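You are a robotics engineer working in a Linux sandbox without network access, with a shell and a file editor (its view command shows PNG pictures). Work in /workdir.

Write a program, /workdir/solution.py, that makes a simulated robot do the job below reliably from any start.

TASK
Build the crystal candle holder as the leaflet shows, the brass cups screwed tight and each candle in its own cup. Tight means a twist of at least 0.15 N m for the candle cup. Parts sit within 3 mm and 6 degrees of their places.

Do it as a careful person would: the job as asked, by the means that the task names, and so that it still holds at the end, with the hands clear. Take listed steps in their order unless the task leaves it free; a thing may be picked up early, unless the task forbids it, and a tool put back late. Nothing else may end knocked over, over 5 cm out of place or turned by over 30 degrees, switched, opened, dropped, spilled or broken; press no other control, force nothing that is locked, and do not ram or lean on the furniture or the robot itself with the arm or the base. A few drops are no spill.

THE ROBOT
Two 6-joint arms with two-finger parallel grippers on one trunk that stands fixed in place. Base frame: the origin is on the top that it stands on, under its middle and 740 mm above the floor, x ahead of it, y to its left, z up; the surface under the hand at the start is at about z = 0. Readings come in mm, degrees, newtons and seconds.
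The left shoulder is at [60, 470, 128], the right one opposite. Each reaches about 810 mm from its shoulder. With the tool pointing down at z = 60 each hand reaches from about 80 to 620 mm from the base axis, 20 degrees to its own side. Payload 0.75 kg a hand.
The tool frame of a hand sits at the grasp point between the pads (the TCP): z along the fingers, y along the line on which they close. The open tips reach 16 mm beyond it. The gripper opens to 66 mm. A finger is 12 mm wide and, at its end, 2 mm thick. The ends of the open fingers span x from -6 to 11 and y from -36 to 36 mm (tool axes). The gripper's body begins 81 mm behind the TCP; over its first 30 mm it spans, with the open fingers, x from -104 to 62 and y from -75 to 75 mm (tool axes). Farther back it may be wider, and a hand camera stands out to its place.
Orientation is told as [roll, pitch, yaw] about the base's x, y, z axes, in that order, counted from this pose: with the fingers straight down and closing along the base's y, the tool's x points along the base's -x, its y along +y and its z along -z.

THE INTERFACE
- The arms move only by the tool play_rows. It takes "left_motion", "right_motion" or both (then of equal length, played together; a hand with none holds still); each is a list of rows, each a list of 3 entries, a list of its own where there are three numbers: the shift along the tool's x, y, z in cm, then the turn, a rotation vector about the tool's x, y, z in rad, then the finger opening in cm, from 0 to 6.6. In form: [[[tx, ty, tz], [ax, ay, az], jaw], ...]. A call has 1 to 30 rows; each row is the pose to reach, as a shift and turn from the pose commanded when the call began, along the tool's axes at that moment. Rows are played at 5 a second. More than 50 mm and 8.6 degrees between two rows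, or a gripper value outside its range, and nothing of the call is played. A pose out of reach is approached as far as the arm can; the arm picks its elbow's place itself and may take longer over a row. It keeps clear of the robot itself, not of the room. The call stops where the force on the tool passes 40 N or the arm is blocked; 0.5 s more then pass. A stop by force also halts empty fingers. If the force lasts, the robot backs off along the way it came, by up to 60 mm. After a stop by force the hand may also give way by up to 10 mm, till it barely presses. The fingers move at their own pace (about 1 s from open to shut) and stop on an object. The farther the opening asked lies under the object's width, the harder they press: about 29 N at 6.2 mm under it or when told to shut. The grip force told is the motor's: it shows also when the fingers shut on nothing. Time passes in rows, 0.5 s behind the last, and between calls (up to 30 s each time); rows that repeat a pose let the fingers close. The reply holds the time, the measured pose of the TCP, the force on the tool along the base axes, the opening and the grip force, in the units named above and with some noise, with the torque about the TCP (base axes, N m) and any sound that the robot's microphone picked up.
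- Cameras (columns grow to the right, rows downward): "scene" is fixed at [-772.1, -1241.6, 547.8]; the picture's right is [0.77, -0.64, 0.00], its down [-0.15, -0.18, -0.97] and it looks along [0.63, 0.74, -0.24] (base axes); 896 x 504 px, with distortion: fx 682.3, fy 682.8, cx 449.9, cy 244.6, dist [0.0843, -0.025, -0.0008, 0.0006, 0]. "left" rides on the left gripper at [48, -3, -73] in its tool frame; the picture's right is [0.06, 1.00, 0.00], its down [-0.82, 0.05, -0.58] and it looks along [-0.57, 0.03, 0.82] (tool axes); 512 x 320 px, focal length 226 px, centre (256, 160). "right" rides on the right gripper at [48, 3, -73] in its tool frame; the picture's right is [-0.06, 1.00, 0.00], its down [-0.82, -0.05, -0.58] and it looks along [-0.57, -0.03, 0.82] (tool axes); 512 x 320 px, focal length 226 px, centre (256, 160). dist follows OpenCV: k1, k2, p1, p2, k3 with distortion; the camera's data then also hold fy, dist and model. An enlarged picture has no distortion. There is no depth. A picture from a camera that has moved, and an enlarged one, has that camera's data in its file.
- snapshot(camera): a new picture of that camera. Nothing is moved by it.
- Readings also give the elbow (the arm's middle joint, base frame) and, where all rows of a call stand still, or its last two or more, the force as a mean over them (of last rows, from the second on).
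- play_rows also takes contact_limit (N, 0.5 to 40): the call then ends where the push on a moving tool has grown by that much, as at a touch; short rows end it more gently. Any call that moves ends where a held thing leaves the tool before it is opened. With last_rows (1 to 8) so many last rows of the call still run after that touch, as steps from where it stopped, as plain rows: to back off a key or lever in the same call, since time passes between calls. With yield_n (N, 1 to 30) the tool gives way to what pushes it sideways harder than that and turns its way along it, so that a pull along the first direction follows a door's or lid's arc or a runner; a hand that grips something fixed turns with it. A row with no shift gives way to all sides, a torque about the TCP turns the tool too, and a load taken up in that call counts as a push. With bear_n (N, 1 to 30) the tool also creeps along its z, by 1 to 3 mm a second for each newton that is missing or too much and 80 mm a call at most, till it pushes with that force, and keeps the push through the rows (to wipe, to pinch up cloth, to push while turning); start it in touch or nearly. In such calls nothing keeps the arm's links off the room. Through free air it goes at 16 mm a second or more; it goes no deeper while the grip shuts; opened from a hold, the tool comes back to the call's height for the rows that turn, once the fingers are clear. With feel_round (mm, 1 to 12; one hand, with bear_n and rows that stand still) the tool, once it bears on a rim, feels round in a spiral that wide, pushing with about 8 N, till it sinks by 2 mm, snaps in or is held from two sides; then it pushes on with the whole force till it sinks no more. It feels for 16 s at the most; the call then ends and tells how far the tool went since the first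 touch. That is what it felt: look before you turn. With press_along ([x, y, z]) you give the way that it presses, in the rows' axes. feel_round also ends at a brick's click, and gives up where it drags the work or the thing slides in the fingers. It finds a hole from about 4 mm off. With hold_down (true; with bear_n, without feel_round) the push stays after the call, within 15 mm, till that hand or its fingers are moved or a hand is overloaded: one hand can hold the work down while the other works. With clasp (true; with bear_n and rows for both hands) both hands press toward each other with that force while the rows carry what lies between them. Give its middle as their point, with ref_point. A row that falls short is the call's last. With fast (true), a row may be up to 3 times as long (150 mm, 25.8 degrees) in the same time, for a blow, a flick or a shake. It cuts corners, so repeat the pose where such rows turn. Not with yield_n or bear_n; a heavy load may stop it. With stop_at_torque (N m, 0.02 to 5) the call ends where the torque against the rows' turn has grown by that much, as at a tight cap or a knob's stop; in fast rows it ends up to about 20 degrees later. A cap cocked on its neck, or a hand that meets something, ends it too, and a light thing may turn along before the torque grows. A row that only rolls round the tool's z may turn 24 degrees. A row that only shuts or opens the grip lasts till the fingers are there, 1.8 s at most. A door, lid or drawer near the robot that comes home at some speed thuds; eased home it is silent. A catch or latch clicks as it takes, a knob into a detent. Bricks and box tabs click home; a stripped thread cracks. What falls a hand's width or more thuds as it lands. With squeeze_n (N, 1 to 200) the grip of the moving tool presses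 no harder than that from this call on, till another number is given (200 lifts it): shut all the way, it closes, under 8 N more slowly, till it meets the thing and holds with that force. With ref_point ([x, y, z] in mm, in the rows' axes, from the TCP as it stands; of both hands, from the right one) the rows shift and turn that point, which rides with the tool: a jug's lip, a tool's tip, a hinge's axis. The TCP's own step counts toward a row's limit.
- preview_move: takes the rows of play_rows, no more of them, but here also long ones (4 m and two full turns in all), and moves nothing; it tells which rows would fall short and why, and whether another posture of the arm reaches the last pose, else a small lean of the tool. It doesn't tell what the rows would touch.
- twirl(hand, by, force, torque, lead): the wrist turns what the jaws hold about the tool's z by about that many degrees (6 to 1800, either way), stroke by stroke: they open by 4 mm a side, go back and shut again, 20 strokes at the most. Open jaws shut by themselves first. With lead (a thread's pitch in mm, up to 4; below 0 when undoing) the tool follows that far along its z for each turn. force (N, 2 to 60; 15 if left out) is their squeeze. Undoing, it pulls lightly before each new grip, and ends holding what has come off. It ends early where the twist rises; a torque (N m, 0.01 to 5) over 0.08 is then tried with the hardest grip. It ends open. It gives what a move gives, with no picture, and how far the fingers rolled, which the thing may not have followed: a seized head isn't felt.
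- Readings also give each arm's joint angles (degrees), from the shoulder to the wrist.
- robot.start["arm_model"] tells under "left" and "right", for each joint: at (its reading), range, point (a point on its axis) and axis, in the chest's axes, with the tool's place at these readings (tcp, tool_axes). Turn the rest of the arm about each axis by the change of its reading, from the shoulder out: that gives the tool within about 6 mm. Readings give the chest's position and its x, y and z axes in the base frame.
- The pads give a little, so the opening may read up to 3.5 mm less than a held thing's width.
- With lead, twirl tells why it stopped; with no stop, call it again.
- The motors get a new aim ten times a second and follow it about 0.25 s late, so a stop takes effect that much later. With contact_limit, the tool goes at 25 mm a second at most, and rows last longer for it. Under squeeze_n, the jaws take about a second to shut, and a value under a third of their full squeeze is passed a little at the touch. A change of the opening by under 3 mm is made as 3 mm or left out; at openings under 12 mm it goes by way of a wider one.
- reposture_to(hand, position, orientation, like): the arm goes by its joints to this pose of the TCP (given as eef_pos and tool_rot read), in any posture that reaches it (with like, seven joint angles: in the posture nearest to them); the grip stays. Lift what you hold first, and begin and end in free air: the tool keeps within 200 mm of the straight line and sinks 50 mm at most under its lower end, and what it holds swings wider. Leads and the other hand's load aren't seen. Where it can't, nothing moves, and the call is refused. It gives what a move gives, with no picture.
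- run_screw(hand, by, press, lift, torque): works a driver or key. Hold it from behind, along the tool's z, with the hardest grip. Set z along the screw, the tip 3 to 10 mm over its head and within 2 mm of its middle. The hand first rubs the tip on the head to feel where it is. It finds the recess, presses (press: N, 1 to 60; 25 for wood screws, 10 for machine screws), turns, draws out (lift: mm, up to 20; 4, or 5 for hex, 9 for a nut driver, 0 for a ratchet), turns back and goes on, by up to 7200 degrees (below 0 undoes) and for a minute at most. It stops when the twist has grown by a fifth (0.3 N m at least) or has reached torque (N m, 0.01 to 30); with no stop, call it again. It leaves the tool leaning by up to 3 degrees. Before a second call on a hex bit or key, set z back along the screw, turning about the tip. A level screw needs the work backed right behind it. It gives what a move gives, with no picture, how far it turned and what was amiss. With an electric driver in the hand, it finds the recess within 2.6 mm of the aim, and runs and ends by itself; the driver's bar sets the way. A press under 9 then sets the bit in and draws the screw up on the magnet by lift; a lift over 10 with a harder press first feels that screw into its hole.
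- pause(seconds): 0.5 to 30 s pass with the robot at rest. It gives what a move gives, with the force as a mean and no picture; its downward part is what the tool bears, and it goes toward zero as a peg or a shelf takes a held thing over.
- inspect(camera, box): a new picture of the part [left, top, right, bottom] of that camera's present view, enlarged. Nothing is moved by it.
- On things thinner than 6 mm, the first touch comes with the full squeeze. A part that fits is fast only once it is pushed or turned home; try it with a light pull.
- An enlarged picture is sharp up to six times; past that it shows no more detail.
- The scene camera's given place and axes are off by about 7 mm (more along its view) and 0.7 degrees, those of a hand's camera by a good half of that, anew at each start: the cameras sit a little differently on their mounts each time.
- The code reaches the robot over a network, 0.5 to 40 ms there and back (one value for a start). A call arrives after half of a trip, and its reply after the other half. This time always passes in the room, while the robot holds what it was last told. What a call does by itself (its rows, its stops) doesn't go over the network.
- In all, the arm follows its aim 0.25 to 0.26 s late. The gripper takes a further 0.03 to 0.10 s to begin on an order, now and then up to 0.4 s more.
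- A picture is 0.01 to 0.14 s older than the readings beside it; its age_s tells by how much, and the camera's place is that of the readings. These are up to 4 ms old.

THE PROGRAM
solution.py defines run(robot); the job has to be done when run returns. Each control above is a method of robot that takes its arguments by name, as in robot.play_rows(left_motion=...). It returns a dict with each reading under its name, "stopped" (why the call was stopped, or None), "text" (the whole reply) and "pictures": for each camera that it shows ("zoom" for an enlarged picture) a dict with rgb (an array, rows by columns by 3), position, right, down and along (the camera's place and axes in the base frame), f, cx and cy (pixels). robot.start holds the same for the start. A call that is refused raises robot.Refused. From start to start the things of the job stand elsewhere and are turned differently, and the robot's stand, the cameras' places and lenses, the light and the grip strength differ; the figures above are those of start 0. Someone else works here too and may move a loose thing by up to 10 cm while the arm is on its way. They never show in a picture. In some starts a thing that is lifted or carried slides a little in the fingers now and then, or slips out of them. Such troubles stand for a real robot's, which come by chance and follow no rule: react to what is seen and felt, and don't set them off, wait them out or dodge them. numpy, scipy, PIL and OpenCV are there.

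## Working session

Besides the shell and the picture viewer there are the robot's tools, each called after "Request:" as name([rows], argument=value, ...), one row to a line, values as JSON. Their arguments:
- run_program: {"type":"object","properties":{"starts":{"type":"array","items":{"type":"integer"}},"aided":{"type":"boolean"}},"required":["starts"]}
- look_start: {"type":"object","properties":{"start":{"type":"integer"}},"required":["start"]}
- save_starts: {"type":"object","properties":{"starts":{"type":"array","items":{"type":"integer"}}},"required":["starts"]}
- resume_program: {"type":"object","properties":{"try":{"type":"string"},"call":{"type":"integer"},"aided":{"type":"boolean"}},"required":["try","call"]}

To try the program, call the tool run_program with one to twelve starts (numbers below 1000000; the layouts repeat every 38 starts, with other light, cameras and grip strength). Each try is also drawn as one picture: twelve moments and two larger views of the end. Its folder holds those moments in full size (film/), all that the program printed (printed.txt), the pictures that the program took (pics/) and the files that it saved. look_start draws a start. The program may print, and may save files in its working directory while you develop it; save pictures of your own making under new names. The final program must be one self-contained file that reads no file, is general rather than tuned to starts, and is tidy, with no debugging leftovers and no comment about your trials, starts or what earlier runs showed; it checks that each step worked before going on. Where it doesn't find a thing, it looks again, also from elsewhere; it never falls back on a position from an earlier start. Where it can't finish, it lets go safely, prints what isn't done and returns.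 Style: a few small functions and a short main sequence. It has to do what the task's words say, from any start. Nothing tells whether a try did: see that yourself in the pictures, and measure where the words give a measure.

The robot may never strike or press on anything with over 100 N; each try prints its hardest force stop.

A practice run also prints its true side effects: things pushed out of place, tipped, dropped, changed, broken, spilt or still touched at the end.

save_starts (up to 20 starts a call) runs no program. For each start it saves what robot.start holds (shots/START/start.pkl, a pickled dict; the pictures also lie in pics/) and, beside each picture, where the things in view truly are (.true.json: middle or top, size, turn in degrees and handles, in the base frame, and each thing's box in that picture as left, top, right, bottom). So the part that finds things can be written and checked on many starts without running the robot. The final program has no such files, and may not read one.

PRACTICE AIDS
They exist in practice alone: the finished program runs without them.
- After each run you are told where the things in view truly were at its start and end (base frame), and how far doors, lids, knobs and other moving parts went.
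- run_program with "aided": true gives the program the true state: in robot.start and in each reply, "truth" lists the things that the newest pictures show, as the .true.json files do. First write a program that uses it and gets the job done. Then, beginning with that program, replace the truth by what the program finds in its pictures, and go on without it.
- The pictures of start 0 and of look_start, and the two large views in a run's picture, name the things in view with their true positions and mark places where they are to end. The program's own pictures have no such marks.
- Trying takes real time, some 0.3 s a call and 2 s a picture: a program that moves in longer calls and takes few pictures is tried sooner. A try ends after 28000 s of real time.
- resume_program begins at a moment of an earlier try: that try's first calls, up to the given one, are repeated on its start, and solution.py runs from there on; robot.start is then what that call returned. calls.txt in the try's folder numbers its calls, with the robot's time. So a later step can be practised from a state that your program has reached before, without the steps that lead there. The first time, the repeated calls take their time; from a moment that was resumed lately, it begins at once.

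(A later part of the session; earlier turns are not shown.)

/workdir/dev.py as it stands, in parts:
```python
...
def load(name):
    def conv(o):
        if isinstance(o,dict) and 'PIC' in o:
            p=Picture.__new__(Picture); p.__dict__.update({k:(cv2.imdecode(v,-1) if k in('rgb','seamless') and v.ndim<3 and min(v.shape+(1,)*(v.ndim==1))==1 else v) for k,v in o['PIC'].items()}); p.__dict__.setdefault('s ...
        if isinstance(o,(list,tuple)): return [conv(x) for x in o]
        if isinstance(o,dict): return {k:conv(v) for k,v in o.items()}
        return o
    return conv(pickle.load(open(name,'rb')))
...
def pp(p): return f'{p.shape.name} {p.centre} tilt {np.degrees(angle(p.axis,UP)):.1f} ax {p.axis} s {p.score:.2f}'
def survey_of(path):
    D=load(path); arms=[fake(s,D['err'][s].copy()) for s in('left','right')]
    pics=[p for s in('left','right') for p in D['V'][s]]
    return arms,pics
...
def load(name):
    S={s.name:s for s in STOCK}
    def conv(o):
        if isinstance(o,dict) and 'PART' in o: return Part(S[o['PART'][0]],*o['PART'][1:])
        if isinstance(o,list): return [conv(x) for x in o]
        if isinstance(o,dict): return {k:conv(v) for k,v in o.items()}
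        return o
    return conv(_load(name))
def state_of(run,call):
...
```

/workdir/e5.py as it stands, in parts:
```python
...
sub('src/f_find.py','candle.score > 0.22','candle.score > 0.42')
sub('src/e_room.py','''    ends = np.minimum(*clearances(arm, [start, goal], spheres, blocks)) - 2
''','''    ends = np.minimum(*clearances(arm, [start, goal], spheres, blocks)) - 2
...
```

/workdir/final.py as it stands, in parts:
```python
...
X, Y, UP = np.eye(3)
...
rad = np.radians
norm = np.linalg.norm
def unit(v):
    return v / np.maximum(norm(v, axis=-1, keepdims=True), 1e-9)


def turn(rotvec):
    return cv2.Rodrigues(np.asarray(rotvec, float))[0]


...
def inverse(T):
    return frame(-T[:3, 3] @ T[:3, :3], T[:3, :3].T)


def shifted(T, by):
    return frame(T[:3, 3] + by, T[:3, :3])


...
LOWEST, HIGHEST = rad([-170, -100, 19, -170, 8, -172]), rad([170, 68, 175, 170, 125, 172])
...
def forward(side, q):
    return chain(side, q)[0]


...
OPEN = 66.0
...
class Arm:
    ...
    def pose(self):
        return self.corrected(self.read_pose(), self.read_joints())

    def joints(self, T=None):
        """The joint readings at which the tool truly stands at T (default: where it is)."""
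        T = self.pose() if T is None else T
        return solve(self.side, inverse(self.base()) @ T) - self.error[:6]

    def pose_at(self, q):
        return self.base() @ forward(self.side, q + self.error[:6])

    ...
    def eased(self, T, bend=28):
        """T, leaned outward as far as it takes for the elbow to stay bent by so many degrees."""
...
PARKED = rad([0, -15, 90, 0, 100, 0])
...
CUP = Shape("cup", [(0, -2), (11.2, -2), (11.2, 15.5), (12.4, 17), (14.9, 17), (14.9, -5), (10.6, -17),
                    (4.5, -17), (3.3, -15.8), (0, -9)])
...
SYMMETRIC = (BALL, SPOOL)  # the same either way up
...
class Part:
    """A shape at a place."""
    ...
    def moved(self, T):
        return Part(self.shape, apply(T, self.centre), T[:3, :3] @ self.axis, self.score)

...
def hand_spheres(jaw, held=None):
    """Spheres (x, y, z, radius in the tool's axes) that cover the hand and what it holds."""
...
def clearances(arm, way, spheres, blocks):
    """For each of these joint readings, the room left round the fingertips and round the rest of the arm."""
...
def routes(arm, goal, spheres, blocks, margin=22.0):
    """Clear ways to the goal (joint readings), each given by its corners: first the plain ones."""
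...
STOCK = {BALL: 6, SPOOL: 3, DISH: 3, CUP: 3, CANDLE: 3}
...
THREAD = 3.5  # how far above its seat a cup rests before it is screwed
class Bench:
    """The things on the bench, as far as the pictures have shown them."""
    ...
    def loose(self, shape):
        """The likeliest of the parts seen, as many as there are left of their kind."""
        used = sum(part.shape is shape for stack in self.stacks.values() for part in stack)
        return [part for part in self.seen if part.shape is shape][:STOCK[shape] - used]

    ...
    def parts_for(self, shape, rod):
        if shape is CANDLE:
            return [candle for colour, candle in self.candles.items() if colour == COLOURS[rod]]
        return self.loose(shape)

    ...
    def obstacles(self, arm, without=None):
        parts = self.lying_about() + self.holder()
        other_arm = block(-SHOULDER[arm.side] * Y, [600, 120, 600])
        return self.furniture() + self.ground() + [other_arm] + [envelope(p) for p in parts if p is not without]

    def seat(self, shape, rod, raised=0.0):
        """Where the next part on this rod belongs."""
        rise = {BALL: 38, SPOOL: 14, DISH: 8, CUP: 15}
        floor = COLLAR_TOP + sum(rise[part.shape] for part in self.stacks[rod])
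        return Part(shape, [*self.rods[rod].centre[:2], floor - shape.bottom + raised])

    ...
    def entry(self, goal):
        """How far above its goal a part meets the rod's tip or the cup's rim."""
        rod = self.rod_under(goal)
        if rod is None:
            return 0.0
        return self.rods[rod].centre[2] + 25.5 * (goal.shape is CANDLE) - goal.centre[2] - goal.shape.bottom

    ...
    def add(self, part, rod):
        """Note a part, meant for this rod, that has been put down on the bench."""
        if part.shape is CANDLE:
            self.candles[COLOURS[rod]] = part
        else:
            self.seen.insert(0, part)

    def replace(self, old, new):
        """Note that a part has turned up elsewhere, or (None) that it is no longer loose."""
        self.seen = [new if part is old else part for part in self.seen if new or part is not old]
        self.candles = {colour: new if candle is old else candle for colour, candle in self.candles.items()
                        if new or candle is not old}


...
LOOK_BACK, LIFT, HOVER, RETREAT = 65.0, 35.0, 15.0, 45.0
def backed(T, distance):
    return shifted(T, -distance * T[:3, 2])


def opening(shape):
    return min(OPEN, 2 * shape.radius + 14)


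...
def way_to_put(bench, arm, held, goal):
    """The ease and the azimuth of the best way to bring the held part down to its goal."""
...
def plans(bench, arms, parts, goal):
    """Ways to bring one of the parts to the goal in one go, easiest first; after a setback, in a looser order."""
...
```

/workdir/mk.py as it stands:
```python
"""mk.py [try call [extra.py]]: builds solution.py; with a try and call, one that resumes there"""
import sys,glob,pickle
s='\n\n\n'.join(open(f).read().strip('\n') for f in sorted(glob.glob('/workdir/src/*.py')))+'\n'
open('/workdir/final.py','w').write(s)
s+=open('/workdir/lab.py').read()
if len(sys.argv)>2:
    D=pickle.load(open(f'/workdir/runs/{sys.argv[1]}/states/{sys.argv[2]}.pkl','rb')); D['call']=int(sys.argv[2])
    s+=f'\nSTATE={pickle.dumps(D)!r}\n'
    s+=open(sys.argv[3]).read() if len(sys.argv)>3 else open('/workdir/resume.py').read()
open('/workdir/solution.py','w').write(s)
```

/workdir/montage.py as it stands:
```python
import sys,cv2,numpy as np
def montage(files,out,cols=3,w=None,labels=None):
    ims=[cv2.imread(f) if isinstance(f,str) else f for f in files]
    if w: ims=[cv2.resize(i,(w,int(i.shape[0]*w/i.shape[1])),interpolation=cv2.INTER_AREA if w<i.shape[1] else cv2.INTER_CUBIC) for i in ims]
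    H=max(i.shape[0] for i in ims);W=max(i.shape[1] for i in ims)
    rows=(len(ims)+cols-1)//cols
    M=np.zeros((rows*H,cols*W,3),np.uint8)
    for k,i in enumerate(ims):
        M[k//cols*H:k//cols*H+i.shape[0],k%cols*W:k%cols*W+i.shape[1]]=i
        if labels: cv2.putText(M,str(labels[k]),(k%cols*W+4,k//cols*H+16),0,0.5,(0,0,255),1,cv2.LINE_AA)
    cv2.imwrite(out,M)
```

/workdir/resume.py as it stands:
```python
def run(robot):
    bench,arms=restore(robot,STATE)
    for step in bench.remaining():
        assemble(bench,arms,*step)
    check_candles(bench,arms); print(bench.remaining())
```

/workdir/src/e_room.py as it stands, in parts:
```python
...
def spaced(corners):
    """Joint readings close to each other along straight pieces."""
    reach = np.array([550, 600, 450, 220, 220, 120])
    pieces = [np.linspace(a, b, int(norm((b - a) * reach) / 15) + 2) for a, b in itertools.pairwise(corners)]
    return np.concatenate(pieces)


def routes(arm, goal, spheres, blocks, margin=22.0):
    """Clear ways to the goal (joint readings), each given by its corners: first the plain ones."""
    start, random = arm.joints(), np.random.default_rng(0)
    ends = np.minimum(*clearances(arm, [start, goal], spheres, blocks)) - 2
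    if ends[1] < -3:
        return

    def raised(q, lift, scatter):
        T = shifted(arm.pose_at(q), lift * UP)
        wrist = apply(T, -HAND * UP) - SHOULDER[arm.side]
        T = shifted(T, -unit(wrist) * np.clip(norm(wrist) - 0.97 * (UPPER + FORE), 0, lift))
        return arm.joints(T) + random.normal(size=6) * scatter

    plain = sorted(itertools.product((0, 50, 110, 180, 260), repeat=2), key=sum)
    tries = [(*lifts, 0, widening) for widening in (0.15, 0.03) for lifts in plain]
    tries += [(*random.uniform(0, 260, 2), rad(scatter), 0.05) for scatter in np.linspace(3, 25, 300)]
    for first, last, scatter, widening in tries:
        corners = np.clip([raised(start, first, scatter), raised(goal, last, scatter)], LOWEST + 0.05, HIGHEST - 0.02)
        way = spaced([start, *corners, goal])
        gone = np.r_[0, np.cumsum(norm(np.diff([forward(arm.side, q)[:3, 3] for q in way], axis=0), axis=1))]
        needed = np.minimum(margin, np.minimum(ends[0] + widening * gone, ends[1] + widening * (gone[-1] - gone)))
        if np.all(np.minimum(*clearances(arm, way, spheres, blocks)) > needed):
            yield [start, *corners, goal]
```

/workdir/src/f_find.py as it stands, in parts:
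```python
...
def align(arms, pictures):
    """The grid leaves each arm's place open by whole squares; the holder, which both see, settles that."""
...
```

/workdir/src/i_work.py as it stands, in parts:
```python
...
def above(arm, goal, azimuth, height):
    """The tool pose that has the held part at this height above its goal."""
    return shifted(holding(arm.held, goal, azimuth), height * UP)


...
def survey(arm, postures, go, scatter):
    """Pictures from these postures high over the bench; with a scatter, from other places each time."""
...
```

```bash
cd /workdir; grep -n -v "^    #\|^          err" runs/044_start252/log.txt | sed -n '/STEP dish/,/STEP cup/p' | cut -c1-190 | grep -v "stock \(ball\|spool\|cup\|short\|tall\|medium\)" | head -90
```

```text
548:STEP dish tall call 436 real 642
555:  plan 0.95 right dish [ 170.5 -241.6   15.9] ax [0. 0. 1.] s 0.16 slant 35 -> [351.8  75.3 191.5]
560:  !! locate: a dish is not where it was seen
561:  !! take: a dish is not where it was seen
562:RECOVER
633:  holder [array([351.54, 174.7 , 149.75]), array([351.88,  74.7 , 201.75]), array([352.22, -25.3 ,  97.75])]
634:  seat dish [350.2  76.  176.6] ax [-0.01  0.02  1.  ] s 0.03 off [ -1.71   1.25 -14.92]
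635:  stock dish [ 407.6 -132.6   16. ] ax [0. 0. 1.] s 0.47
636:  stock dish [ 556.4 -240.7    6.9] ax [0. 0. 1.] s 0.43
637:  stock dish [ 170.9 -242.    16.2] ax [0. 0. 1.] s 0.15
641:  stock green candle [221.6  -6.7  59. ] ax [0. 0. 1.] s 0.50
642:  stock cream candle [221.7 -51.8  59.3] ax [0. 0. 1.] s 0.50
643:  stock pink candle [221.6  38.2  59.2] ax [0. 0. 1.] s 0.53
648:  plan 0.86 right dish [ 170.9 -242.    16.2] ax [0. 0. 1.] s 0.15 slant 45 -> [351.9  74.7 191.5]
651:  !! locate: a dish is not where it was seen
652:  !! take: a dish is not where it was seen
653:RECOVER
724:  holder [array([351.75, 174.63, 149.75]), array([352.01,  74.63, 201.75]), array([352.28, -25.36,  97.75])]
725:  seat dish [353.2  74.4 199.4] ax [-0.02  0.04  1.  ] s 0.02 off [ 1.15 -0.22  7.86]
726:  stock dish [ 407.6 -132.7   16.1] ax [0. 0. 1.] s 0.47
727:  stock dish [ 556.4 -240.7    7. ] ax [0. 0. 1.] s 0.44
728:  stock dish [ 168.9 -241.8   16.3] ax [0. 0. 1.] s 0.17
732:  stock green candle [221.7  -6.8  59.1] ax [0. 0. 1.] s 0.51
733:  stock cream candle [221.8 -51.8  59.3] ax [0. 0. 1.] s 0.53
734:  stock pink candle [221.7  38.3  59.2] ax [0. 0. 1.] s 0.50
739:  plan 0.87 right dish [ 168.9 -241.8   16.3] ax [0. 0. 1.] s 0.17 slant 35 -> [352.   74.6 191.5]
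742:  !! locate: a dish is not where it was seen
743:  !! take: a dish is not where it was seen
744:RECOVER
815:  holder [array([351.83, 174.65, 149.75]), array([352.02,  74.65, 201.75]), array([352.22, -25.35,  97.75])]
816:  seat dish [350.2  75.1 200.1] ax [ 0.03 -0.    1.  ] s 0.03 off [-1.82  0.42  8.63]
817:  stock dish [ 407.6 -132.6   16. ] ax [0. 0. 1.] s 0.47
818:  stock dish [ 556.3 -240.5    7. ] ax [0. 0. 1.] s 0.45
819:  stock dish [ 171.1 -241.7   16. ] ax [0. 0. 1.] s 0.18
823:  stock green candle [221.6  -6.7  59.1] ax [0. 0. 1.] s 0.49
824:  stock cream candle [221.8 -51.7  59.3] ax [0. 0. 1.] s 0.49
825:  stock pink candle [221.7  38.4  59.2] ax [0. 0. 1.] s 0.49
830:  plan 0.88 right dish [ 171.1 -241.7   16. ] ax [0. 0. 1.] s 0.18 slant 55 -> [352.   74.7 191.5]
833:  !! locate: a dish is not where it was seen
834:  !! take: a dish is not where it was seen
835:RECOVER
906:  holder [array([351.79, 174.61, 149.75]), array([352.04,  74.61, 201.75]), array([352.29, -25.39,  97.75])]
907:  seat dish [352.3  76.2 198.5] ax [-0.01  0.04  1.  ] s 0.01 off [0.27 1.57 6.98]
908:  stock dish [ 407.7 -132.7   15.9] ax [0. 0. 1.] s 0.46
909:  stock dish [ 556.5 -240.6    6.8] ax [0. 0. 1.] s 0.44
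913:  stock green candle [221.7  -6.8  58.9] ax [0. 0. 1.] s 0.48
914:  stock cream candle [221.8 -51.8  59.2] ax [0. 0. 1.] s 0.53
915:  stock pink candle [221.7  38.2  59.1] ax [0. 0. 1.] s 0.49
920:  plan 0.64 right dish [ 407.7 -132.7   15.9] ax [0. 0. 1.] s 0.46 slant 45 -> [352.   74.6 191.5]
923:  locate dish [ 407.2 -132.7   15.8] ax [0. 0. 1.] s 0.51 moved [-0.54  0.03 -0.08]
926:  locate dish [ 407.1 -132.6   15.6] ax [0. 0. 1.] s 0.47 moved [-0.05  0.08 -0.21]
936:  in hand dish [ 7.5 -0.  13.1] ax [-0.72 -0.   -0.7 ] s 0.37 moved [-0.48 -0.04 -0.7 ] [-0.18  0.57  0.18] world dish [347.1  75.8 230.8] ax [-0.  0.  1.] s 0.37
967:FEEL
976:  seat dish [351.3  76.  191.7] ax [ 0.   -0.01  1.  ] s 0.36 off [-0.77  1.4   0.24]
977:STEP dish medium call 1265 real 1235
982:  plan 0.55 right dish [ 556.5 -240.6    6.8] ax [0. 0. 1.] s 0.44 slant 8 -> [120.  50.   7.]
987:  locate dish [ 555.8 -240.7    6.3] ax [0. 0. 1.] s 0.71 moved [-0.66 -0.16 -0.49]
990:  locate dish [ 556.1 -240.7    6.1] ax [0. 0. 1.] s 0.54 moved [ 0.22  0.07 -0.23]
998:  in hand dish [-1.2 -0.1 12.6] ax [ 0.14  0.01 -0.99] s 0.65 moved [-0.04 -0.13 -0.48] [ 0.05 -0.08  0.01] world dish [116.9  51.3  26.2] ax [-0.   -0.01  1.  ] s 0.65
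1026:  seat dish [120.1  51.8   6.3] ax [-0.  0.  1.] s 0.72 off [ 0.09  1.84 -0.69]
1029:  plan 0.77 left dish [120.1  51.8   6.3] ax [-0.  0.  1.] s 0.72 slant 0 -> [351.8 174.6 139.5]
1033:  locate dish [120.6  52.3   6.8] ax [0. 0. 1.] s 0.63 moved [0.5  0.43 0.47]
1036:  locate dish [120.5  52.3   6.7] ax [0. 0. 1.] s 0.61 moved [-0.06  0.06 -0.07]
1056:  in hand dish [-0.7  0.1 12.9] ax [ 0.  0. -1.] s 0.56 moved [-1.25  0.08 -0.07] [ 0.01 -0.18 -0.  ] world dish [352.2 171.8 174.4] ax [ 0. -0.  1.] s 0.56
1072:  seat dish [352.5 174.4 140. ] ax [-0.  0.  1.] s 0.62 off [ 0.68 -0.22  0.49]
1073:STEP dish short call 1325 real 1361
1078:  !! choose: no dish is within reach
1079:  !! choose: no dish is within reach
1080:RECOVER
1151:  holder [array([351.98, 174.85, 149.75]), array([352.14,  74.85, 201.75]), array([352.3 , -25.15,  97.75])]
1152:  seat dish [351.  -24.9  95. ] ax [ 0.08 -0.01  1.  ] s 0.01 off [-1.27  0.29  7.51]
1153:  stock dish [ 169.8 -242.3   16.1] ax [0. 0. 1.] s 0.18
1157:  stock green candle [221.7  -6.6  59.1] ax [0. 0. 1.] s 0.47
1158:  stock cream candle [221.8 -51.7  59.2] ax [0. 0. 1.] s 0.50
1159:  stock pink candle [221.7  38.4  59.1] ax [0. 0. 1.] s 0.50
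1164:  plan 0.95 right dish [ 169.8 -242.3   16.1] ax [0. 0. 1.] s 0.18 slant 8 -> [352.3 -25.2  87.5]
1169:  !! locate: 
1170:  !! take: 
1171:  plan 0.82 right dish [ 180.6 -239.4    7.3] ax [0. 0. 1.] s 0.24 slant 0 -> [352.3 -25.2  87.5]
1174:  !! locate: 
1175:  !! take: 
1176:  plan 0.93 right dish [ 174.4 -239.6   12.1] ax [-0.43 -0.32  0.84] s 0.46 slant 15 -> [352.3 -25.2  87.5]
1179:  locate dish [ 174.2 -239.9   13.9] ax [-0.47 -0.33  0.82] s 0.63 moved [-0.17 -0.38  1.8 ]
1182:  locate dish [ 174.3 -239.8   13.6] ax [-0.46 -0.33  0.82] s 0.61 moved [ 0.05  0.12 -0.28]
1198:  in hand dish [-1.2 -0.3 14.5] ax [ 0.27  0.03 -0.96] s 0.62 moved [-1.46 -0.33 -0.59] [ 1.4  -0.99  0.36] world dish [355.4 -26.1 126.2] ax [-0.01  0.02  1.  ] s 0.62
1220:  seat dish [351.6 -24.8  87.4] ax [-0.01  0.    1.  ] s 0.68 off [-0.72  0.35 -0.05]
1221:STEP cup short call 1557 real 1525
```

```bash
cd /workdir; cat src/a_kin.py; cat src/f_find.py
```

```text
"""Builds the crystal candle holder.

Both arms calibrate themselves on the mat's grid and find the holder and the loose parts with their hand cameras.
Each part is looked at closely, gripped, threaded onto its rod and checked there; the cups are screwed down to a
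measured twist. After any mishap the hands are emptied, the bench is looked over again and the step is repeated.
"""
import collections
import contextlib
import copy
import functools
import itertools

import cv2
import numpy as np
from scipy import ndimage
from scipy.spatial.transform import Rotation

# ---------------------------------------------------------------- geometry (mm, radians)

X, Y, UP = np.eye(3)
DOWN = np.diag([-1.0, 1.0, -1.0])
rad = np.radians
norm = np.linalg.norm


def unit(v):
    return v / np.maximum(norm(v, axis=-1, keepdims=True), 1e-9)


def turn(rotvec):
    return cv2.Rodrigues(np.asarray(rotvec, float))[0]


def rotvec(R):
    return Rotation.from_matrix(R).as_rotvec()


def angle(a, b):
    return np.arccos(np.clip(unit(a) @ unit(b), -1, 1))


def swing(a, b):
    """The shortest rotation that takes direction a to direction b."""
    axis = np.cross(a, b)
    return turn(unit(axis if norm(axis) > 1e-6 else across(a)[0]) * angle(a, b))


def across(axis):
    """Two unit vectors square to the axis and to each other."""
    u = unit(np.cross(axis, X if abs(axis[0]) < 0.8 else Y))
    return u, np.cross(axis, u)


def frame(position, R=np.eye(3)):
    T = np.eye(4)
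    T[:3, :3], T[:3, 3] = R, position
    return T


def apply(T, points):
    return np.asarray(points) @ T[:3, :3].T + T[:3, 3]


def inverse(T):
    return frame(-T[:3, 3] @ T[:3, :3], T[:3, :3].T)


def shifted(T, by):
    return frame(T[:3, 3] + by, T[:3, :3])


def between(A, B, share):
    R = A[:3, :3] @ turn(share * rotvec(A[:3, :3].T @ B[:3, :3]))
    return frame(A[:3, 3] + share * (B[:3, 3] - A[:3, 3]), R)


def gap(A, B):
    """Distance and angle between two poses."""
    cosine = (np.trace(A[:3, :3].T @ B[:3, :3]) - 1) / 2
    return norm(A[:3, 3] - B[:3, 3]), np.arccos(np.clip(cosine, -1, 1))


# ---------------------------------------------------------------- the arms' kinematics

UPPER, FORE, HAND, BEND = 305.85, 300.0, 199.85, rad(11.227)
SHOULDER = {"left": np.array([60.0, 470, 128]), "right": np.array([60.0, -470, 128])}
SENSE = {"left": np.array([-1, 1, 1, -1, 1, -1]), "right": np.ones(6)}
LOWEST, HIGHEST = rad([-170, -100, 19, -170, 8, -172]), rad([170, 68, 175, 170, 125, 172])


def chain(side, q):
    """Tool pose, and a point on and the direction of each joint's axis."""
    waist = turn(q[0] * UP)
    shoulder = SHOULDER[side]
    elbow = shoulder + UPPER * (waist @ turn((q[1] + BEND) * Y))[:, 2]
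    fore = waist @ turn((q[1] + q[2]) * Y)
    wrist = elbow + FORE * fore[:, 2]
    pitch = fore @ turn(q[3] * UP) @ turn(q[4] * Y)
    R = pitch @ turn(q[5] * UP)
    points = np.array([shoulder, shoulder, elbow, wrist, wrist, wrist])
    axes = np.array([UP, waist[:, 1], waist[:, 1], fore[:, 2], pitch[:, 1], R[:, 2]])
    return frame(wrist + HAND * R[:, 2], R), points, axes


def forward(side, q):
    return chain(side, q)[0]


def solve(side, T):
    """Joint angles for a tool pose; beyond reach, those of the stretched arm."""
    w = T[:3, 3] - HAND * T[:3, 2] - SHOULDER[side]
    d = np.clip(norm(w), 20, UPPER + FORE - 1e-6)
    waist, lean = np.arctan2(w[1], w[0]), np.arctan2(norm(w[:2]), w[2])
    upper = lean - np.arccos((UPPER ** 2 + d * d - FORE ** 2) / (2 * UPPER * d))
    fore = lean + np.arccos((FORE ** 2 + d * d - UPPER ** 2) / (2 * FORE * d))
    M = (turn(waist * UP) @ turn(fore * Y)).T @ T[:3, :3]
    return np.array([waist, upper - BEND, fore - upper + BEND, np.arctan2(M[1, 2], M[0, 2]),
                     np.arccos(np.clip(M[2, 2], -1, 1)), np.arctan2(M[2, 1], -M[2, 0])])


def sag(side, q):
    """How far the soft joints hang below their command."""
    T, points, axes = chain(side, q)
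    loads = [(0.8, points[1:3].mean(0), 2), (0.7, points[2:4].mean(0), 3),
             (0.8, points[3] + 80 * T[:3, 2], 6)]
    torque = np.zeros(6)
    for mass, centre, joints in loads:
        levers = np.cross(centre - points[:joints], -9.81e-3 * mass * UP)
        torque[:joints] += (levers * axes[:joints]).sum(1)
    return torque * rad([0, 0.19, 0.19, 1.0, 1.0, 0])




# ---------------------------------------------------------------- finding things

CELL = 2.0
PLAN = np.stack(np.meshgrid(np.arange(-110, 700, CELL), np.arange(-420, 540, CELL), indexing="ij"), axis=-1)
COLLAR_TOP, ROD_PITCH, RACK_FLOOR, RACK_PITCH = 42.5, 100.0, 14.0, 45.0
SLIDING = np.r_[freedom([3, 3, 0.5]), [[0, 0, 0, 0, 0, 0.01]]]


def plan_points(z):
    return np.dstack([PLAN, np.broadcast_to(z, PLAN.shape[:2])])


def overlooks(picture, points):
    """Which of the points the picture shows from above, rather than from the side."""
    return picture.shows(points) & (unit(picture.eye - points)[..., 2] > 0.65)


def showing(pictures, point):
    return [picture for picture in pictures if overlooks(picture, np.array([point]))[0]]


def find_mat(pictures):
    """Two opposite corners of the mat."""
    points, votes = plan_points(MAT_TOP), 0
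    for picture in pictures:
        pixels = picture.project(points).astype(np.float32)
        on_mat = cv2.remap(mat_colour(picture.rgb).astype(np.uint8), pixels, None, cv2.INTER_NEAREST)
        votes = votes + overlooks(picture, points) * np.where(on_mat, 2, -1)
    mask = ndimage.binary_opening(votes > 0, iterations=2)
    if mask.sum() < 5000:
        raise Trouble("the mat is not to be seen")
    rows, columns = [np.nonzero(size > 0.3 * size.max())[0][[0, -1]] for size in (mask.sum(1), mask.sum(0))]
    return PLAN[rows, columns]


def search(parts, pictures, reach, step=2.0):
    """Shift the parts over the bench, by up to `reach`, to where they match the pictures best."""
    line = np.arange(-reach, reach + 0.1, step)
    steps = np.array([[x, y, 0, 0, 0, 0] for x in line for y in line])
    scores = agreement(parts, pictures, steps, 0.7 * step).reshape(len(line), -1)
    scores -= np.maximum(*(np.quantile(scores, 0.25, axis, keepdims=True) for axis in (0, 1)))  # long straight edges
    return [Part(part.shape, part.centre + steps[scores.argmax(), :3], part.axis, scores.max()) for part in parts]


def sweep(parts, pictures, mat, name):
    """Search the whole mat for a group of parts that is given round the origin."""
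    tiles = itertools.product(np.arange(mat[0, 0] + 50, mat[1, 0], 60), np.arange(mat[0, 1] + 90, mat[1, 1] - 60, 60))
    finds = [search([part.moved(frame([x, y, 0])) for part in parts], showing(pictures, [x, y, 60]), 30, 3)
             for x, y in tiles]
    finds = [fit(found, pictures, SLIDING) for found in sorted(finds, key=lambda found: -found[0].score)[:3]]
    best = max(finds, key=lambda found: sum(part.score for part in found))
    if np.mean([part.score for part in best]) < 0.18:
        raise Trouble(f"the {name} are not to be seen")
    return best


def find_rods(pictures, mat):
    """The three rods, each placed by its tip."""
    feet = COLLAR_TOP * UP + ROD_PITCH * np.array([Y, 0 * Y, -Y])
    parts = [Part(rod, foot - rod.bottom * UP) for rod, foot in zip(RODS.values(), feet)]
    return dict(zip(RODS, sweep(parts + [Part(COLLAR, foot) for foot in feet], pictures, mat, "rods")))


def find_slots(pictures, mat):
    """The three candles as they stand in their rack."""
    row = [Part(CANDLE, [0, n * RACK_PITCH, RACK_FLOOR - CANDLE.bottom]) for n in (-1, 0, 1)]
    return sweep(row, pictures, mat, "candles")


def redness(candle, pictures):
    """How much redder than green the candle is, where the pictures are not overexposed."""
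    ratios = []
    for picture in pictures:
        sideways = unit(np.cross(candle.axis, picture.eye - candle.centre))
        points = candle.centre + np.mgrid[0:38:3, -6:7:3].reshape(2, -1).T @ [candle.axis, sideways]
        u, v = picture.project(points[picture.shows(points)]).astype(int).T
        ratios += [(r + 1.0) / (g + 1.0) for r, g, b in picture.rgb[v, u] if max(r, g, b) < 245]
    return np.median(ratios or [1.0])


def align(arms, pictures):
    """The grid leaves each arm's place open by whole squares; the holder, which both see, settles that."""
    mat = find_mat(pictures)
    left, right = (find_rods([p for p in pictures if p.side == arm.side], mat)["tall"].centre[:2] for arm in arms)
    arms[1].error[6:8] += GRID * np.round((left - right) / GRID)
    common = (arms[0].error[6:8] + arms[1].error[6:8]) / 2
    for arm in arms:
        arm.error[6:8] -= common
        for picture in pictures:
            if picture.side == arm.side:
                picture.place(arm)


def plan_edges(pictures, heights):
    """The edges that the pictures show at these heights, in the plan: real along x and y, imaginary askew."""
    points, field, count = plan_points(heights), 0, 0
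    for picture in pictures:
        seen, pixels = overlooks(picture, points), picture.project(points)
        along_x = unit(picture.project(points + X) - pixels) @ [1, 1j]
        edges = picture.edges_at(pixels, picture.f / (picture.eye[2] - 20))
        field, count = field + seen * edges * np.conj(along_x) ** 2, count + seen
    return field / np.sqrt(count * (count + 1.0) + 1e-6)


def roundness(edges, radius):
    """For each cell of the plan, how much the edges circle round it at about this radius."""
    offset = CELL * (np.arange(-18, 19)[:, None] - 1j * np.arange(-18, 19))
    band = np.exp(-((np.abs(offset) - radius) / 2.5) ** 2)
    return cv2.filter2D(edges, -1, 2 * band * np.sin(2 * np.angle(offset)) / band.sum())


def brassy(redder, yellower, brighter):
    return np.clip(yellower, 0, 0.5)


def waxy(redder, yellower, brighter):
    return (np.hypot(redder, yellower) > 0.1) & (redder + yellower > -0.45) & (yellower < 0.15) & (brighter > -0.3)


def papery(redder, yellower, brighter):
    return (redder + yellower < -0.15) & (brighter > -0.1)


def tinted(pictures, heights, tint, blur):
    """For each cell of the plan, a tint that the pictures show at these heights, judged against the bench's wood."""
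    points, total, count = plan_points(heights), np.zeros(heights.shape), 0
    for picture in pictures:
        seen, pixels = overlooks(picture, points), picture.project(points).astype(np.float32)
        r, g, b = cv2.split(np.log(cv2.remap(cv2.blur(picture.rgb, (5, 5)), pixels, None, cv2.INTER_LINEAR) + 15.0))
        wood = seen & (r > g + 0.05)
        if wood.sum() > 500:
            total, count = total + seen * tint(*(c - np.median(c[wood]) for c in (r - g, g - b, g))), count + seen
    return cv2.GaussianBlur(total / np.maximum(count, 1), (0, 0), blur / CELL)


def find_leaflet(pictures, holder):
    """The pose of the middle of the lower edge of the leaflet, which leans behind the holder."""
    paper = tinted(pictures, np.zeros(PLAN.shape[:2]), papery, 2)
    strips = np.array([[[x, y, 0] for x in xs for y in range(-205, 206, 5)] for xs in ((4, 10), (-4, -10))])

    def contrast(T):
        cells = (apply(T, strips)[..., :2] - PLAN[0, 0]) / CELL
        return ndimage.map_coordinates(paper, np.moveaxis(cells, -1, 0), order=1).mean(1) @ [1, -1]

    places = itertools.product(range(96, 156, 4), range(-120, 121, 6), rad(np.arange(-6, 7, 1.5)))
    return max((frame(holder * [1, 1, 0] + [x, y, 0], turn(yaw * UP)) for x, y, yaw in places), key=contrast)


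def peaks(strength, least):
    """The places in the plan where the strength peaks, strongest first."""
    peak = (strength == ndimage.maximum_filter(strength, 15)) & (strength > least)
    return PLAN[peak][np.argsort(-strength[peak])]


def level(mat, place):
    return MAT_TOP * np.all((place > mat[0]) & (place < mat[1]), axis=-1)


def resting(shape, place, ground, azimuth=0.0, tilt=0.0):
    """The shape as it stands on the ground with its axis leaning so."""
    r, z = shape.outline.T
    height = np.max(r * np.sin(tilt) - z * np.cos(tilt))
    if shape is BALL and np.cos(tilt) * shape.radius < shape.top:
        height = shape.radius
    return Part(shape, np.r_[place, ground + height], turn(azimuth * UP) @ turn(tilt * Y) @ UP)


def ways_to_lie(shape, place, mat):
    """Upright, on its side, or leaning off the mat's edge."""
    ways = [(ground, 0, 0) for ground in {level(mat, place + step) for step in (-14, 0, 14)}]
    lying = {BALL: range(0, 180, 30), SPOOL: range(0, 180, 15), CUP: range(0, 360, 15), CANDLE: range(0, 360, 8)}
    ways += [(level(mat, place), azimuth, 55) for azimuth in range(0, 360, 40) if shape is BALL]
    ways += [(level(mat, place), azimuth, 90) for azimuth in lying.get(shape, ())]
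    for azimuth, outward in zip((0, 90, 180, 270), shape.radius * np.array([X, Y, -X, -Y])[:, :2]):
        if shape is not BALL and level(mat, place - outward) > level(mat, place + outward):
            ways += [(0, azimuth, tilt) for tilt in (14, 26, 38)]
    return [resting(shape, place, ground, *rad(angles)) for ground, *angles in ways]


def refit(part, pictures, shift):
    """Fit a part that lies on the bench, leaving it only the freedom that it has there."""
    if part.axis[2] == 1:
        spread = freedom([shift, shift, 0.3])
    elif abs(part.axis[2]) < 1e-6 and part.shape is not BALL:
        spread = np.r_[freedom([shift, shift, 0.3]), [[0, 0, 0, 0, 0, 0.12]]]
    else:
        spread = freedom([shift, shift, 2.5 if part.axis[2] > 0.75 else 0.3], 0.15, part.axis)
    return fit_part(part, pictures, spread)


def merit(part):
    return part.score + 0.02 * (part.axis[2] == 1)


def examine(shapes, place, mat, pictures, reach=16, step=2.0):
    """The part that best explains what the pictures show near this place."""
    rough = [search([way], pictures, reach, step)[0] for shape in shapes for way in ways_to_lie(shape, place, mat)]
    rough = sorted(rough, key=merit, reverse=True)
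    return max((refit(part, pictures, 1.5) for part in rough[:4 if rough[0].score > 0.08 else 1]), key=merit)


def find_loose(pictures, mat, vacant):
    """All balls, spools, dishes and cups that seem to lie in the vacant cells of the plan."""
    def at(place, shapes):
        views = showing(pictures, [*place, 20])
        part = examine(shapes, place, mat, views)
        part.score *= len(views) / (len(views) + 0.5)
        return part

    ground = level(mat, PLAN)
    cups = [at(place, [CUP]) for place in peaks(tinted(pictures, ground + 17, brassy, 6) * vacant, 0.16)[:6]]
    high, low = (plan_edges(pictures, ground + height).imag for height in (19, 14))  # the grid and the grain run square
    strength = np.max([1.3 * roundness(high, 22.5), roundness(high, 16), roundness(low, 13)], axis=0)
    others = [at(place, [BALL, SPOOL, DISH]) for place in peaks(strength * vacant, 0.06)[:32]]
    parts = []
    for part in sorted(cups + others, key=lambda part: -part.score * (2 if part.shape is CUP else 1)):
        if all(norm(part.centre - p.centre) > 0.8 * (part.shape.radius + p.shape.radius) for p in parts):
            parts.append(part)
    return [part for part in parts if part.score > 0.08]


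def find_stray_candles(pictures, mat, vacant):
    """What seem to be candles lying or standing in the vacant cells of the plan, likeliest first."""
    blobs, _ = ndimage.label((tinted(pictures, level(mat, PLAN) + 12, waxy, 4) > 0.55) & vacant)
    places = [PLAN[blobs == blob].mean(0) for blob, size in enumerate(np.bincount(blobs.ravel())) if 15 < size < 800]
    candles = [examine([CANDLE], place, mat, showing(pictures, [*place, 20]), reach=20) for place in places]
    return sorted((candle for candle in candles if candle.score > 0.42), key=lambda candle: -candle.score)
```

```bash
cd /workdir; cat > t9.py <<'E'
from dev import *
B,arms=state_of('044_start269',629); arm=arms[1]
cup=min(B.loose(CUP),key=lambda p:norm(p.centre-[7,-120,16])); B.replace(cup,None)
q=rad([121,20,110,-45,80,132.]); 
arm.pose=lambda: arm.pose_at(q)
arm.held=Part(CUP,np.array([3.7,.2,11.8]),unit(np.array([-.7,0,-.72]))); arm.jaw=0
print(arm.pose()[:3,3], np.degrees(arm.joints()), np.degrees(LOWEST), np.degrees(HIGHEST))
goal=B.seat(CUP,'medium',raised=THREAD)
c,az=way_to_put(B,arm,arm.held,goal); print(c,np.degrees(az))
hover=arm.eased(above(arm,goal,az,B.entry(goal)+HOVER)); g=arm.joints(hover); print(np.degrees(g))
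S=hand_spheres(arm.jaw,arm.held); bl=B.obstacles(arm)
print(clearances(arm,[q,g],S,bl))
for i,b in enumerate(bl):
    r=np.minimum(*clearances(arm,[q,g],S,[b]))
    if r.min()<40: print(i,b[:7],r)
t=time.time(); R=list(itertools.islice(routes(arm,g,S,bl),5)); print(len(R),time.time()-t)
for r in R: print(np.degrees(r).round())
E
python t9.py
```

```text
[   6.75 -125.27   59.57] [121.  20. 110. -45.  80. 132.] [-170. -100.   19. -170.    8. -172.] [170.  68. 175. 170. 125. 172.]
0.689580365124902 29.999999999999996
[ 83.75  38.14  50.93 -41.55  67.88  58.19]
(array([40.7 , 24.11]), array([17.09, 15.  ]))
7 [ -5.   0.   0.   0.   0. 600.  50.] [17.09 42.16]
14 [ 300.    0.  -50. 1200.  900.   50.    0.] [ 31.32 164.71]
21 [252.11 127.43  96.21   0.     0.    53.5    3.  ] [329.96  15.  ]
29 [252.11 127.43 113.5    0.     0.    19.    22.5 ] [311.94  32.21]
30 [252.11 127.43 139.5    0.     0.     7.    27.  ] [310.38  18.21]
36 [252.14  27.43 191.5    0.     0.     7.    27.  ] [245.05  32.07]
1 9.337814569473267
[[121.  20. 110. -45.  80. 132.]
 [141.  10. 114. -24. 109. 133.]
 [ 58.  -4.  72. -47. 103.  69.]
 [ 84.  38.  51. -42.  68.  58.]]
```

```bash
cd /workdir; grep -n "PARKED =" src/*; cp src/e_room.py /tmp/e_room_old.py; python - <<'E'
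p='src/e_room.py'; s=open(p).read()
old=s[s.index("    plain = sorted(itertools.product((0, 50"):]
new='''    drawn_in = [np.r_[q[0], PARKED[1:5], q[5]] for q in (start, goal)]
    plain = sorted(itertools.product((0, 50, 110, 180, 260), repeat=2), key=sum)
    tries = [(*lifts, via, 0, widening) for widening in (0.15, 0.03) for via in ([], drawn_in) for lifts in plain]
    tries += [(*random.uniform(0, 260, 2), via, rad(scatter), 0.05)
              for scatter in np.linspace(3, 25, 200) for via in ([], drawn_in)]
    for first, last, via, scatter, widening in tries:
        corners = [raised(start, first, scatter), *via, raised(goal, last, scatter)]
        corners = np.clip(corners, LOWEST + 0.05, HIGHEST - 0.02)
        way = spaced([start, *corners, goal])
        gone = np.r_[0, np.cumsum(norm(np.diff([forward(arm.side, q)[:3, 3] for q in way], axis=0), axis=1))]
        needed = np.minimum(margin, np.minimum(ends[0] + widening * gone, ends[1] + widening * (gone[-1] - gone)))
        if np.all(np.minimum(*clearances(arm, way, spheres, blocks)) > needed):
            yield [start, *corners, goal]
'''
open(p,'w').write(s.replace(old,new))
p='src/f_find.py'; s=open(p).read()
old='''    for azimuth, outward in zip((0, 90, 180, 270), shape.radius * np.array([X, Y, -X, -Y])[:, :2]):
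'''
new='''    for azimuth in range(0, 360, 45):
        outward = shape.radius * turn(rad(azimuth) * UP)[:2, 0]
'''
assert old in s
s=s.replace(old,new).replace("or leaning off the mat's edge.","or leaning off the mat's edge or corner.")
open(p,'w').write(s)
E
python t9.py | tail -32
cat > t10.py <<'E'
from dev import *
arms,pics=survey_of('runs/044_start252/survey.pkl'); align(arms,pics)
t=time.time(); B=Bench(pics); print(B.mat,time.time()-t)
for p in B.seen[:20]: print(pp(p))
E
python t10.py; nproc
```

```text
src/c_calib.py:12:PARKED = rad([0, -15, 90, 0, 100, 0])
36 [252.14  27.43 191.5    0.     0.     7.    27.  ] [245.05  32.07]
5 1.750135898590088
[[121.  20. 110. -45.  80. 132.]
 [121.  20. 110. -45.  80. 132.]
 [121. -15.  90.   0. 100. 132.]
 [ 84. -15.  90.   0. 100.  58.]
 [ 84.  40.  38. -39.  77.  51.]
 [ 84.  38.  51. -42.  68.  58.]]
[[121.  20. 110. -45.  80. 132.]
 [121.  20. 110. -45.  80. 132.]
 [121. -15.  90.   0. 100. 132.]
 [ 84. -15.  90.   0. 100.  58.]
 [ 84.  35.  38. -39.  81.  48.]
 [ 84.  38.  51. -42.  68.  58.]]
[[121.  20. 110. -45.  80. 132.]
 [121.  20. 110. -45.  80. 132.]
 [121. -15.  90.   0. 100. 132.]
 [ 84. -15.  90.   0. 100.  58.]
 [ 84.  29.  39. -38.  85.  46.]
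 [ 84.  38.  51. -42.  68.  58.]]
[[121.  20. 110. -45.  80. 132.]
 [121.  20. 110. -45.  80. 132.]
 [121. -15.  90.   0. 100. 132.]
 [ 84. -15.  90.   0. 100.  58.]
 [ 84.  24.  39. -38.  89.  43.]
 [ 84.  38.  51. -42.  68.  58.]]
[[121.  20. 110. -45.  80. 132.]
 [121.  20. 110. -45.  80. 132.]
 [121. -15.  90.   0. 100. 132.]
 [ 84. -15.  90.   0. 100.  58.]
 [ 84.  40.  38. -39.  77.  51.]
 [ 84.  38.  51. -42.  68.  58.]]
[[ 178. -238.]
 [ 444.  388.]] 20.69858741760254
spool [280.61 265.22  16.14] tilt 0.0 ax [0. 0. 1.] s 0.52
cup [ 332.55 -101.65   25.96] tilt 0.0 ax [0. 0. 1.] s 0.51
cup [ 390.65 -230.67   25.87] tilt 0.0 ax [0. 0. 1.] s 0.49
dish [ 407.61 -132.61   16.07] tilt 0.0 ax [0. 0. 1.] s 0.47
cup [ 75.27 -83.3   16.94] tilt 0.0 ax [0. 0. 1.] s 0.45
dish [ 175.07 -239.1    13.95] tilt 35.5 ax [-0.47 -0.35  0.81] s 0.44
spool [491.27 406.7    6.96] tilt 0.0 ax [0. 0. 1.] s 0.43
dish [ 556.33 -240.55    6.93] tilt 0.0 ax [0. 0. 1.] s 0.42
spool [169.88 332.25  12.67] tilt 37.7 ax [-0.61  0.01  0.79] s 0.40
ball [245.54 173.48  28.16] tilt 0.0 ax [0. 0. 1.] s 0.34
ball [205.51 101.36  28.17] tilt 0.0 ax [0. 0. 1.] s 0.34
ball [422.61 347.21  27.98] tilt 0.0 ax [0. 0. 1.] s 0.32
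ball [238.58 332.45  28.5 ] tilt 0.0 ax [0. 0. 1.] s 0.30
ball [262.88 441.52  21.79] tilt 46.8 ax [ 0.56 -0.46  0.69] s 0.26
ball [108.61 134.83  19.09] tilt 0.0 ax [0. 0. 1.] s 0.18
spool [168.98 377.6   12.93] tilt 90.0 ax [ 1.   -0.02  0.  ] s 0.18
spool [ 530.04 -219.38   13.2 ] tilt 90.0 ax [-0.7   0.72  0.  ] s 0.12
spool [170.78 511.2   12.96] tilt 90.0 ax [0.95 0.3  0.  ] s 0.10
spool [ 380.8  -149.96   22.22] tilt 90.0 ax [0.95 0.3  0.  ] s 0.09
spool [441.59 325.86  12.96] tilt 90.0 ax [-0.63  0.78  0.  ] s 0.09
2
```

```bash
cd /workdir; cat > t11.py <<'E'
from dev import *
import random as R
k=int(sys.argv[1]); R.seed(k); S={s.name:s for s in STOCK}
files=sorted(f for r in('036','037','038','039','041','044') for f in glob.glob(f'runs/{r}_*/states/*.pkl')); R.Random(1).shuffle(files); files=files[k::2]
t0=time.time(); n=0; fails=0; slow=0
def route(arm,q,g,sph,bl,tag):
    global n,fails,slow
    arm.pose=lambda: arm.pose_at(q); t=time.time()
    r=next(routes(arm,g,sph,bl),None); n+=1
    if r is None: fails+=1; print('FAIL',tag,np.degrees(q).round(),np.degrees(g).round(),np.minimum(*clearances(arm,[q,g],sph,bl)),flush=True)
    elif time.time()-t>4: slow+=1; print('slow',tag,round(time.time()-t),flush=True)
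for f in files:
    if time.time()-t0>520: break
    run,call=f.split('/')[1],int(f.split('/')[-1][:-4])
    try: B,arms=state_of(run,call)
    except Exception as e: continue
    step=pickle.load(open(f,'rb'))['step']; shape,rod=S[step[0]],step[1]
    B.setbacks=0; goal=B.seat(shape,rod,raised=THREAD*(shape is CUP))
    P=plans(B,arms,B.parts_for(shape,rod),goal); seen=set()
    for p in P:
        key=(id(p.part),p.arm.side)
        if key in seen or p.ease<0.15: continue
        seen.add(key); arm=p.arm; tag=f'{run} {call} {step} {arm.side} {p.ease:.2f} {p.part.centre.round()}'
        route(arm,PARKED,arm.joints(backed(p.pose,LOOK_BACK)),hand_spheres(OPEN),B.obstacles(arm),'in '+tag)
        held=p.part.moved(inverse(p.pose))
        if shape in SYMMETRIC and held.axis[2]>0: held.axis=-held.axis
        B2=copy.copy(B); B2.replace(p.part,None); arm.held=held
        c,az=way_to_put(B2,arm,held,goal)
        if not c: print('noput',tag); continue
        hover=arm.eased(above(arm,goal,az,B.entry(goal)+HOVER))
        route(arm,arm.joints(shifted(p.pose,LIFT*UP)),arm.joints(hover),hand_spheres(0,held),B2.obstacles(arm),'carry '+tag)
        B2.stacks={r:list(s) for r,s in B.stacks.items()}; B2.stacks[rod].append(B.seat(shape,rod))
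        route(arm,arm.joints(arm.eased(backed(above(arm,goal,az,0),RETREAT))),PARKED,hand_spheres(opening(shape)),B2.obstacles(arm),'out '+tag)
        arm.held=None
print(n,'routes',fails,'fails',slow,'slow')
E
(python t11.py 0 > o0.txt 2>&1 & python t11.py 1 > o1.txt 2>&1; wait); cat o0.txt o1.txt | cut -c1-220
```

```text
681 routes 0 fails 0 slow
slow in 038_start224 156 ['ball', 'tall'] left 0.24 [288. 422.  19.] 4
759 routes 0 fails 1 slow
```

```bash
cd /workdir; python mk.py; awk 'length>120' final.py; python -c "import final"
```

```text
(no output)
```

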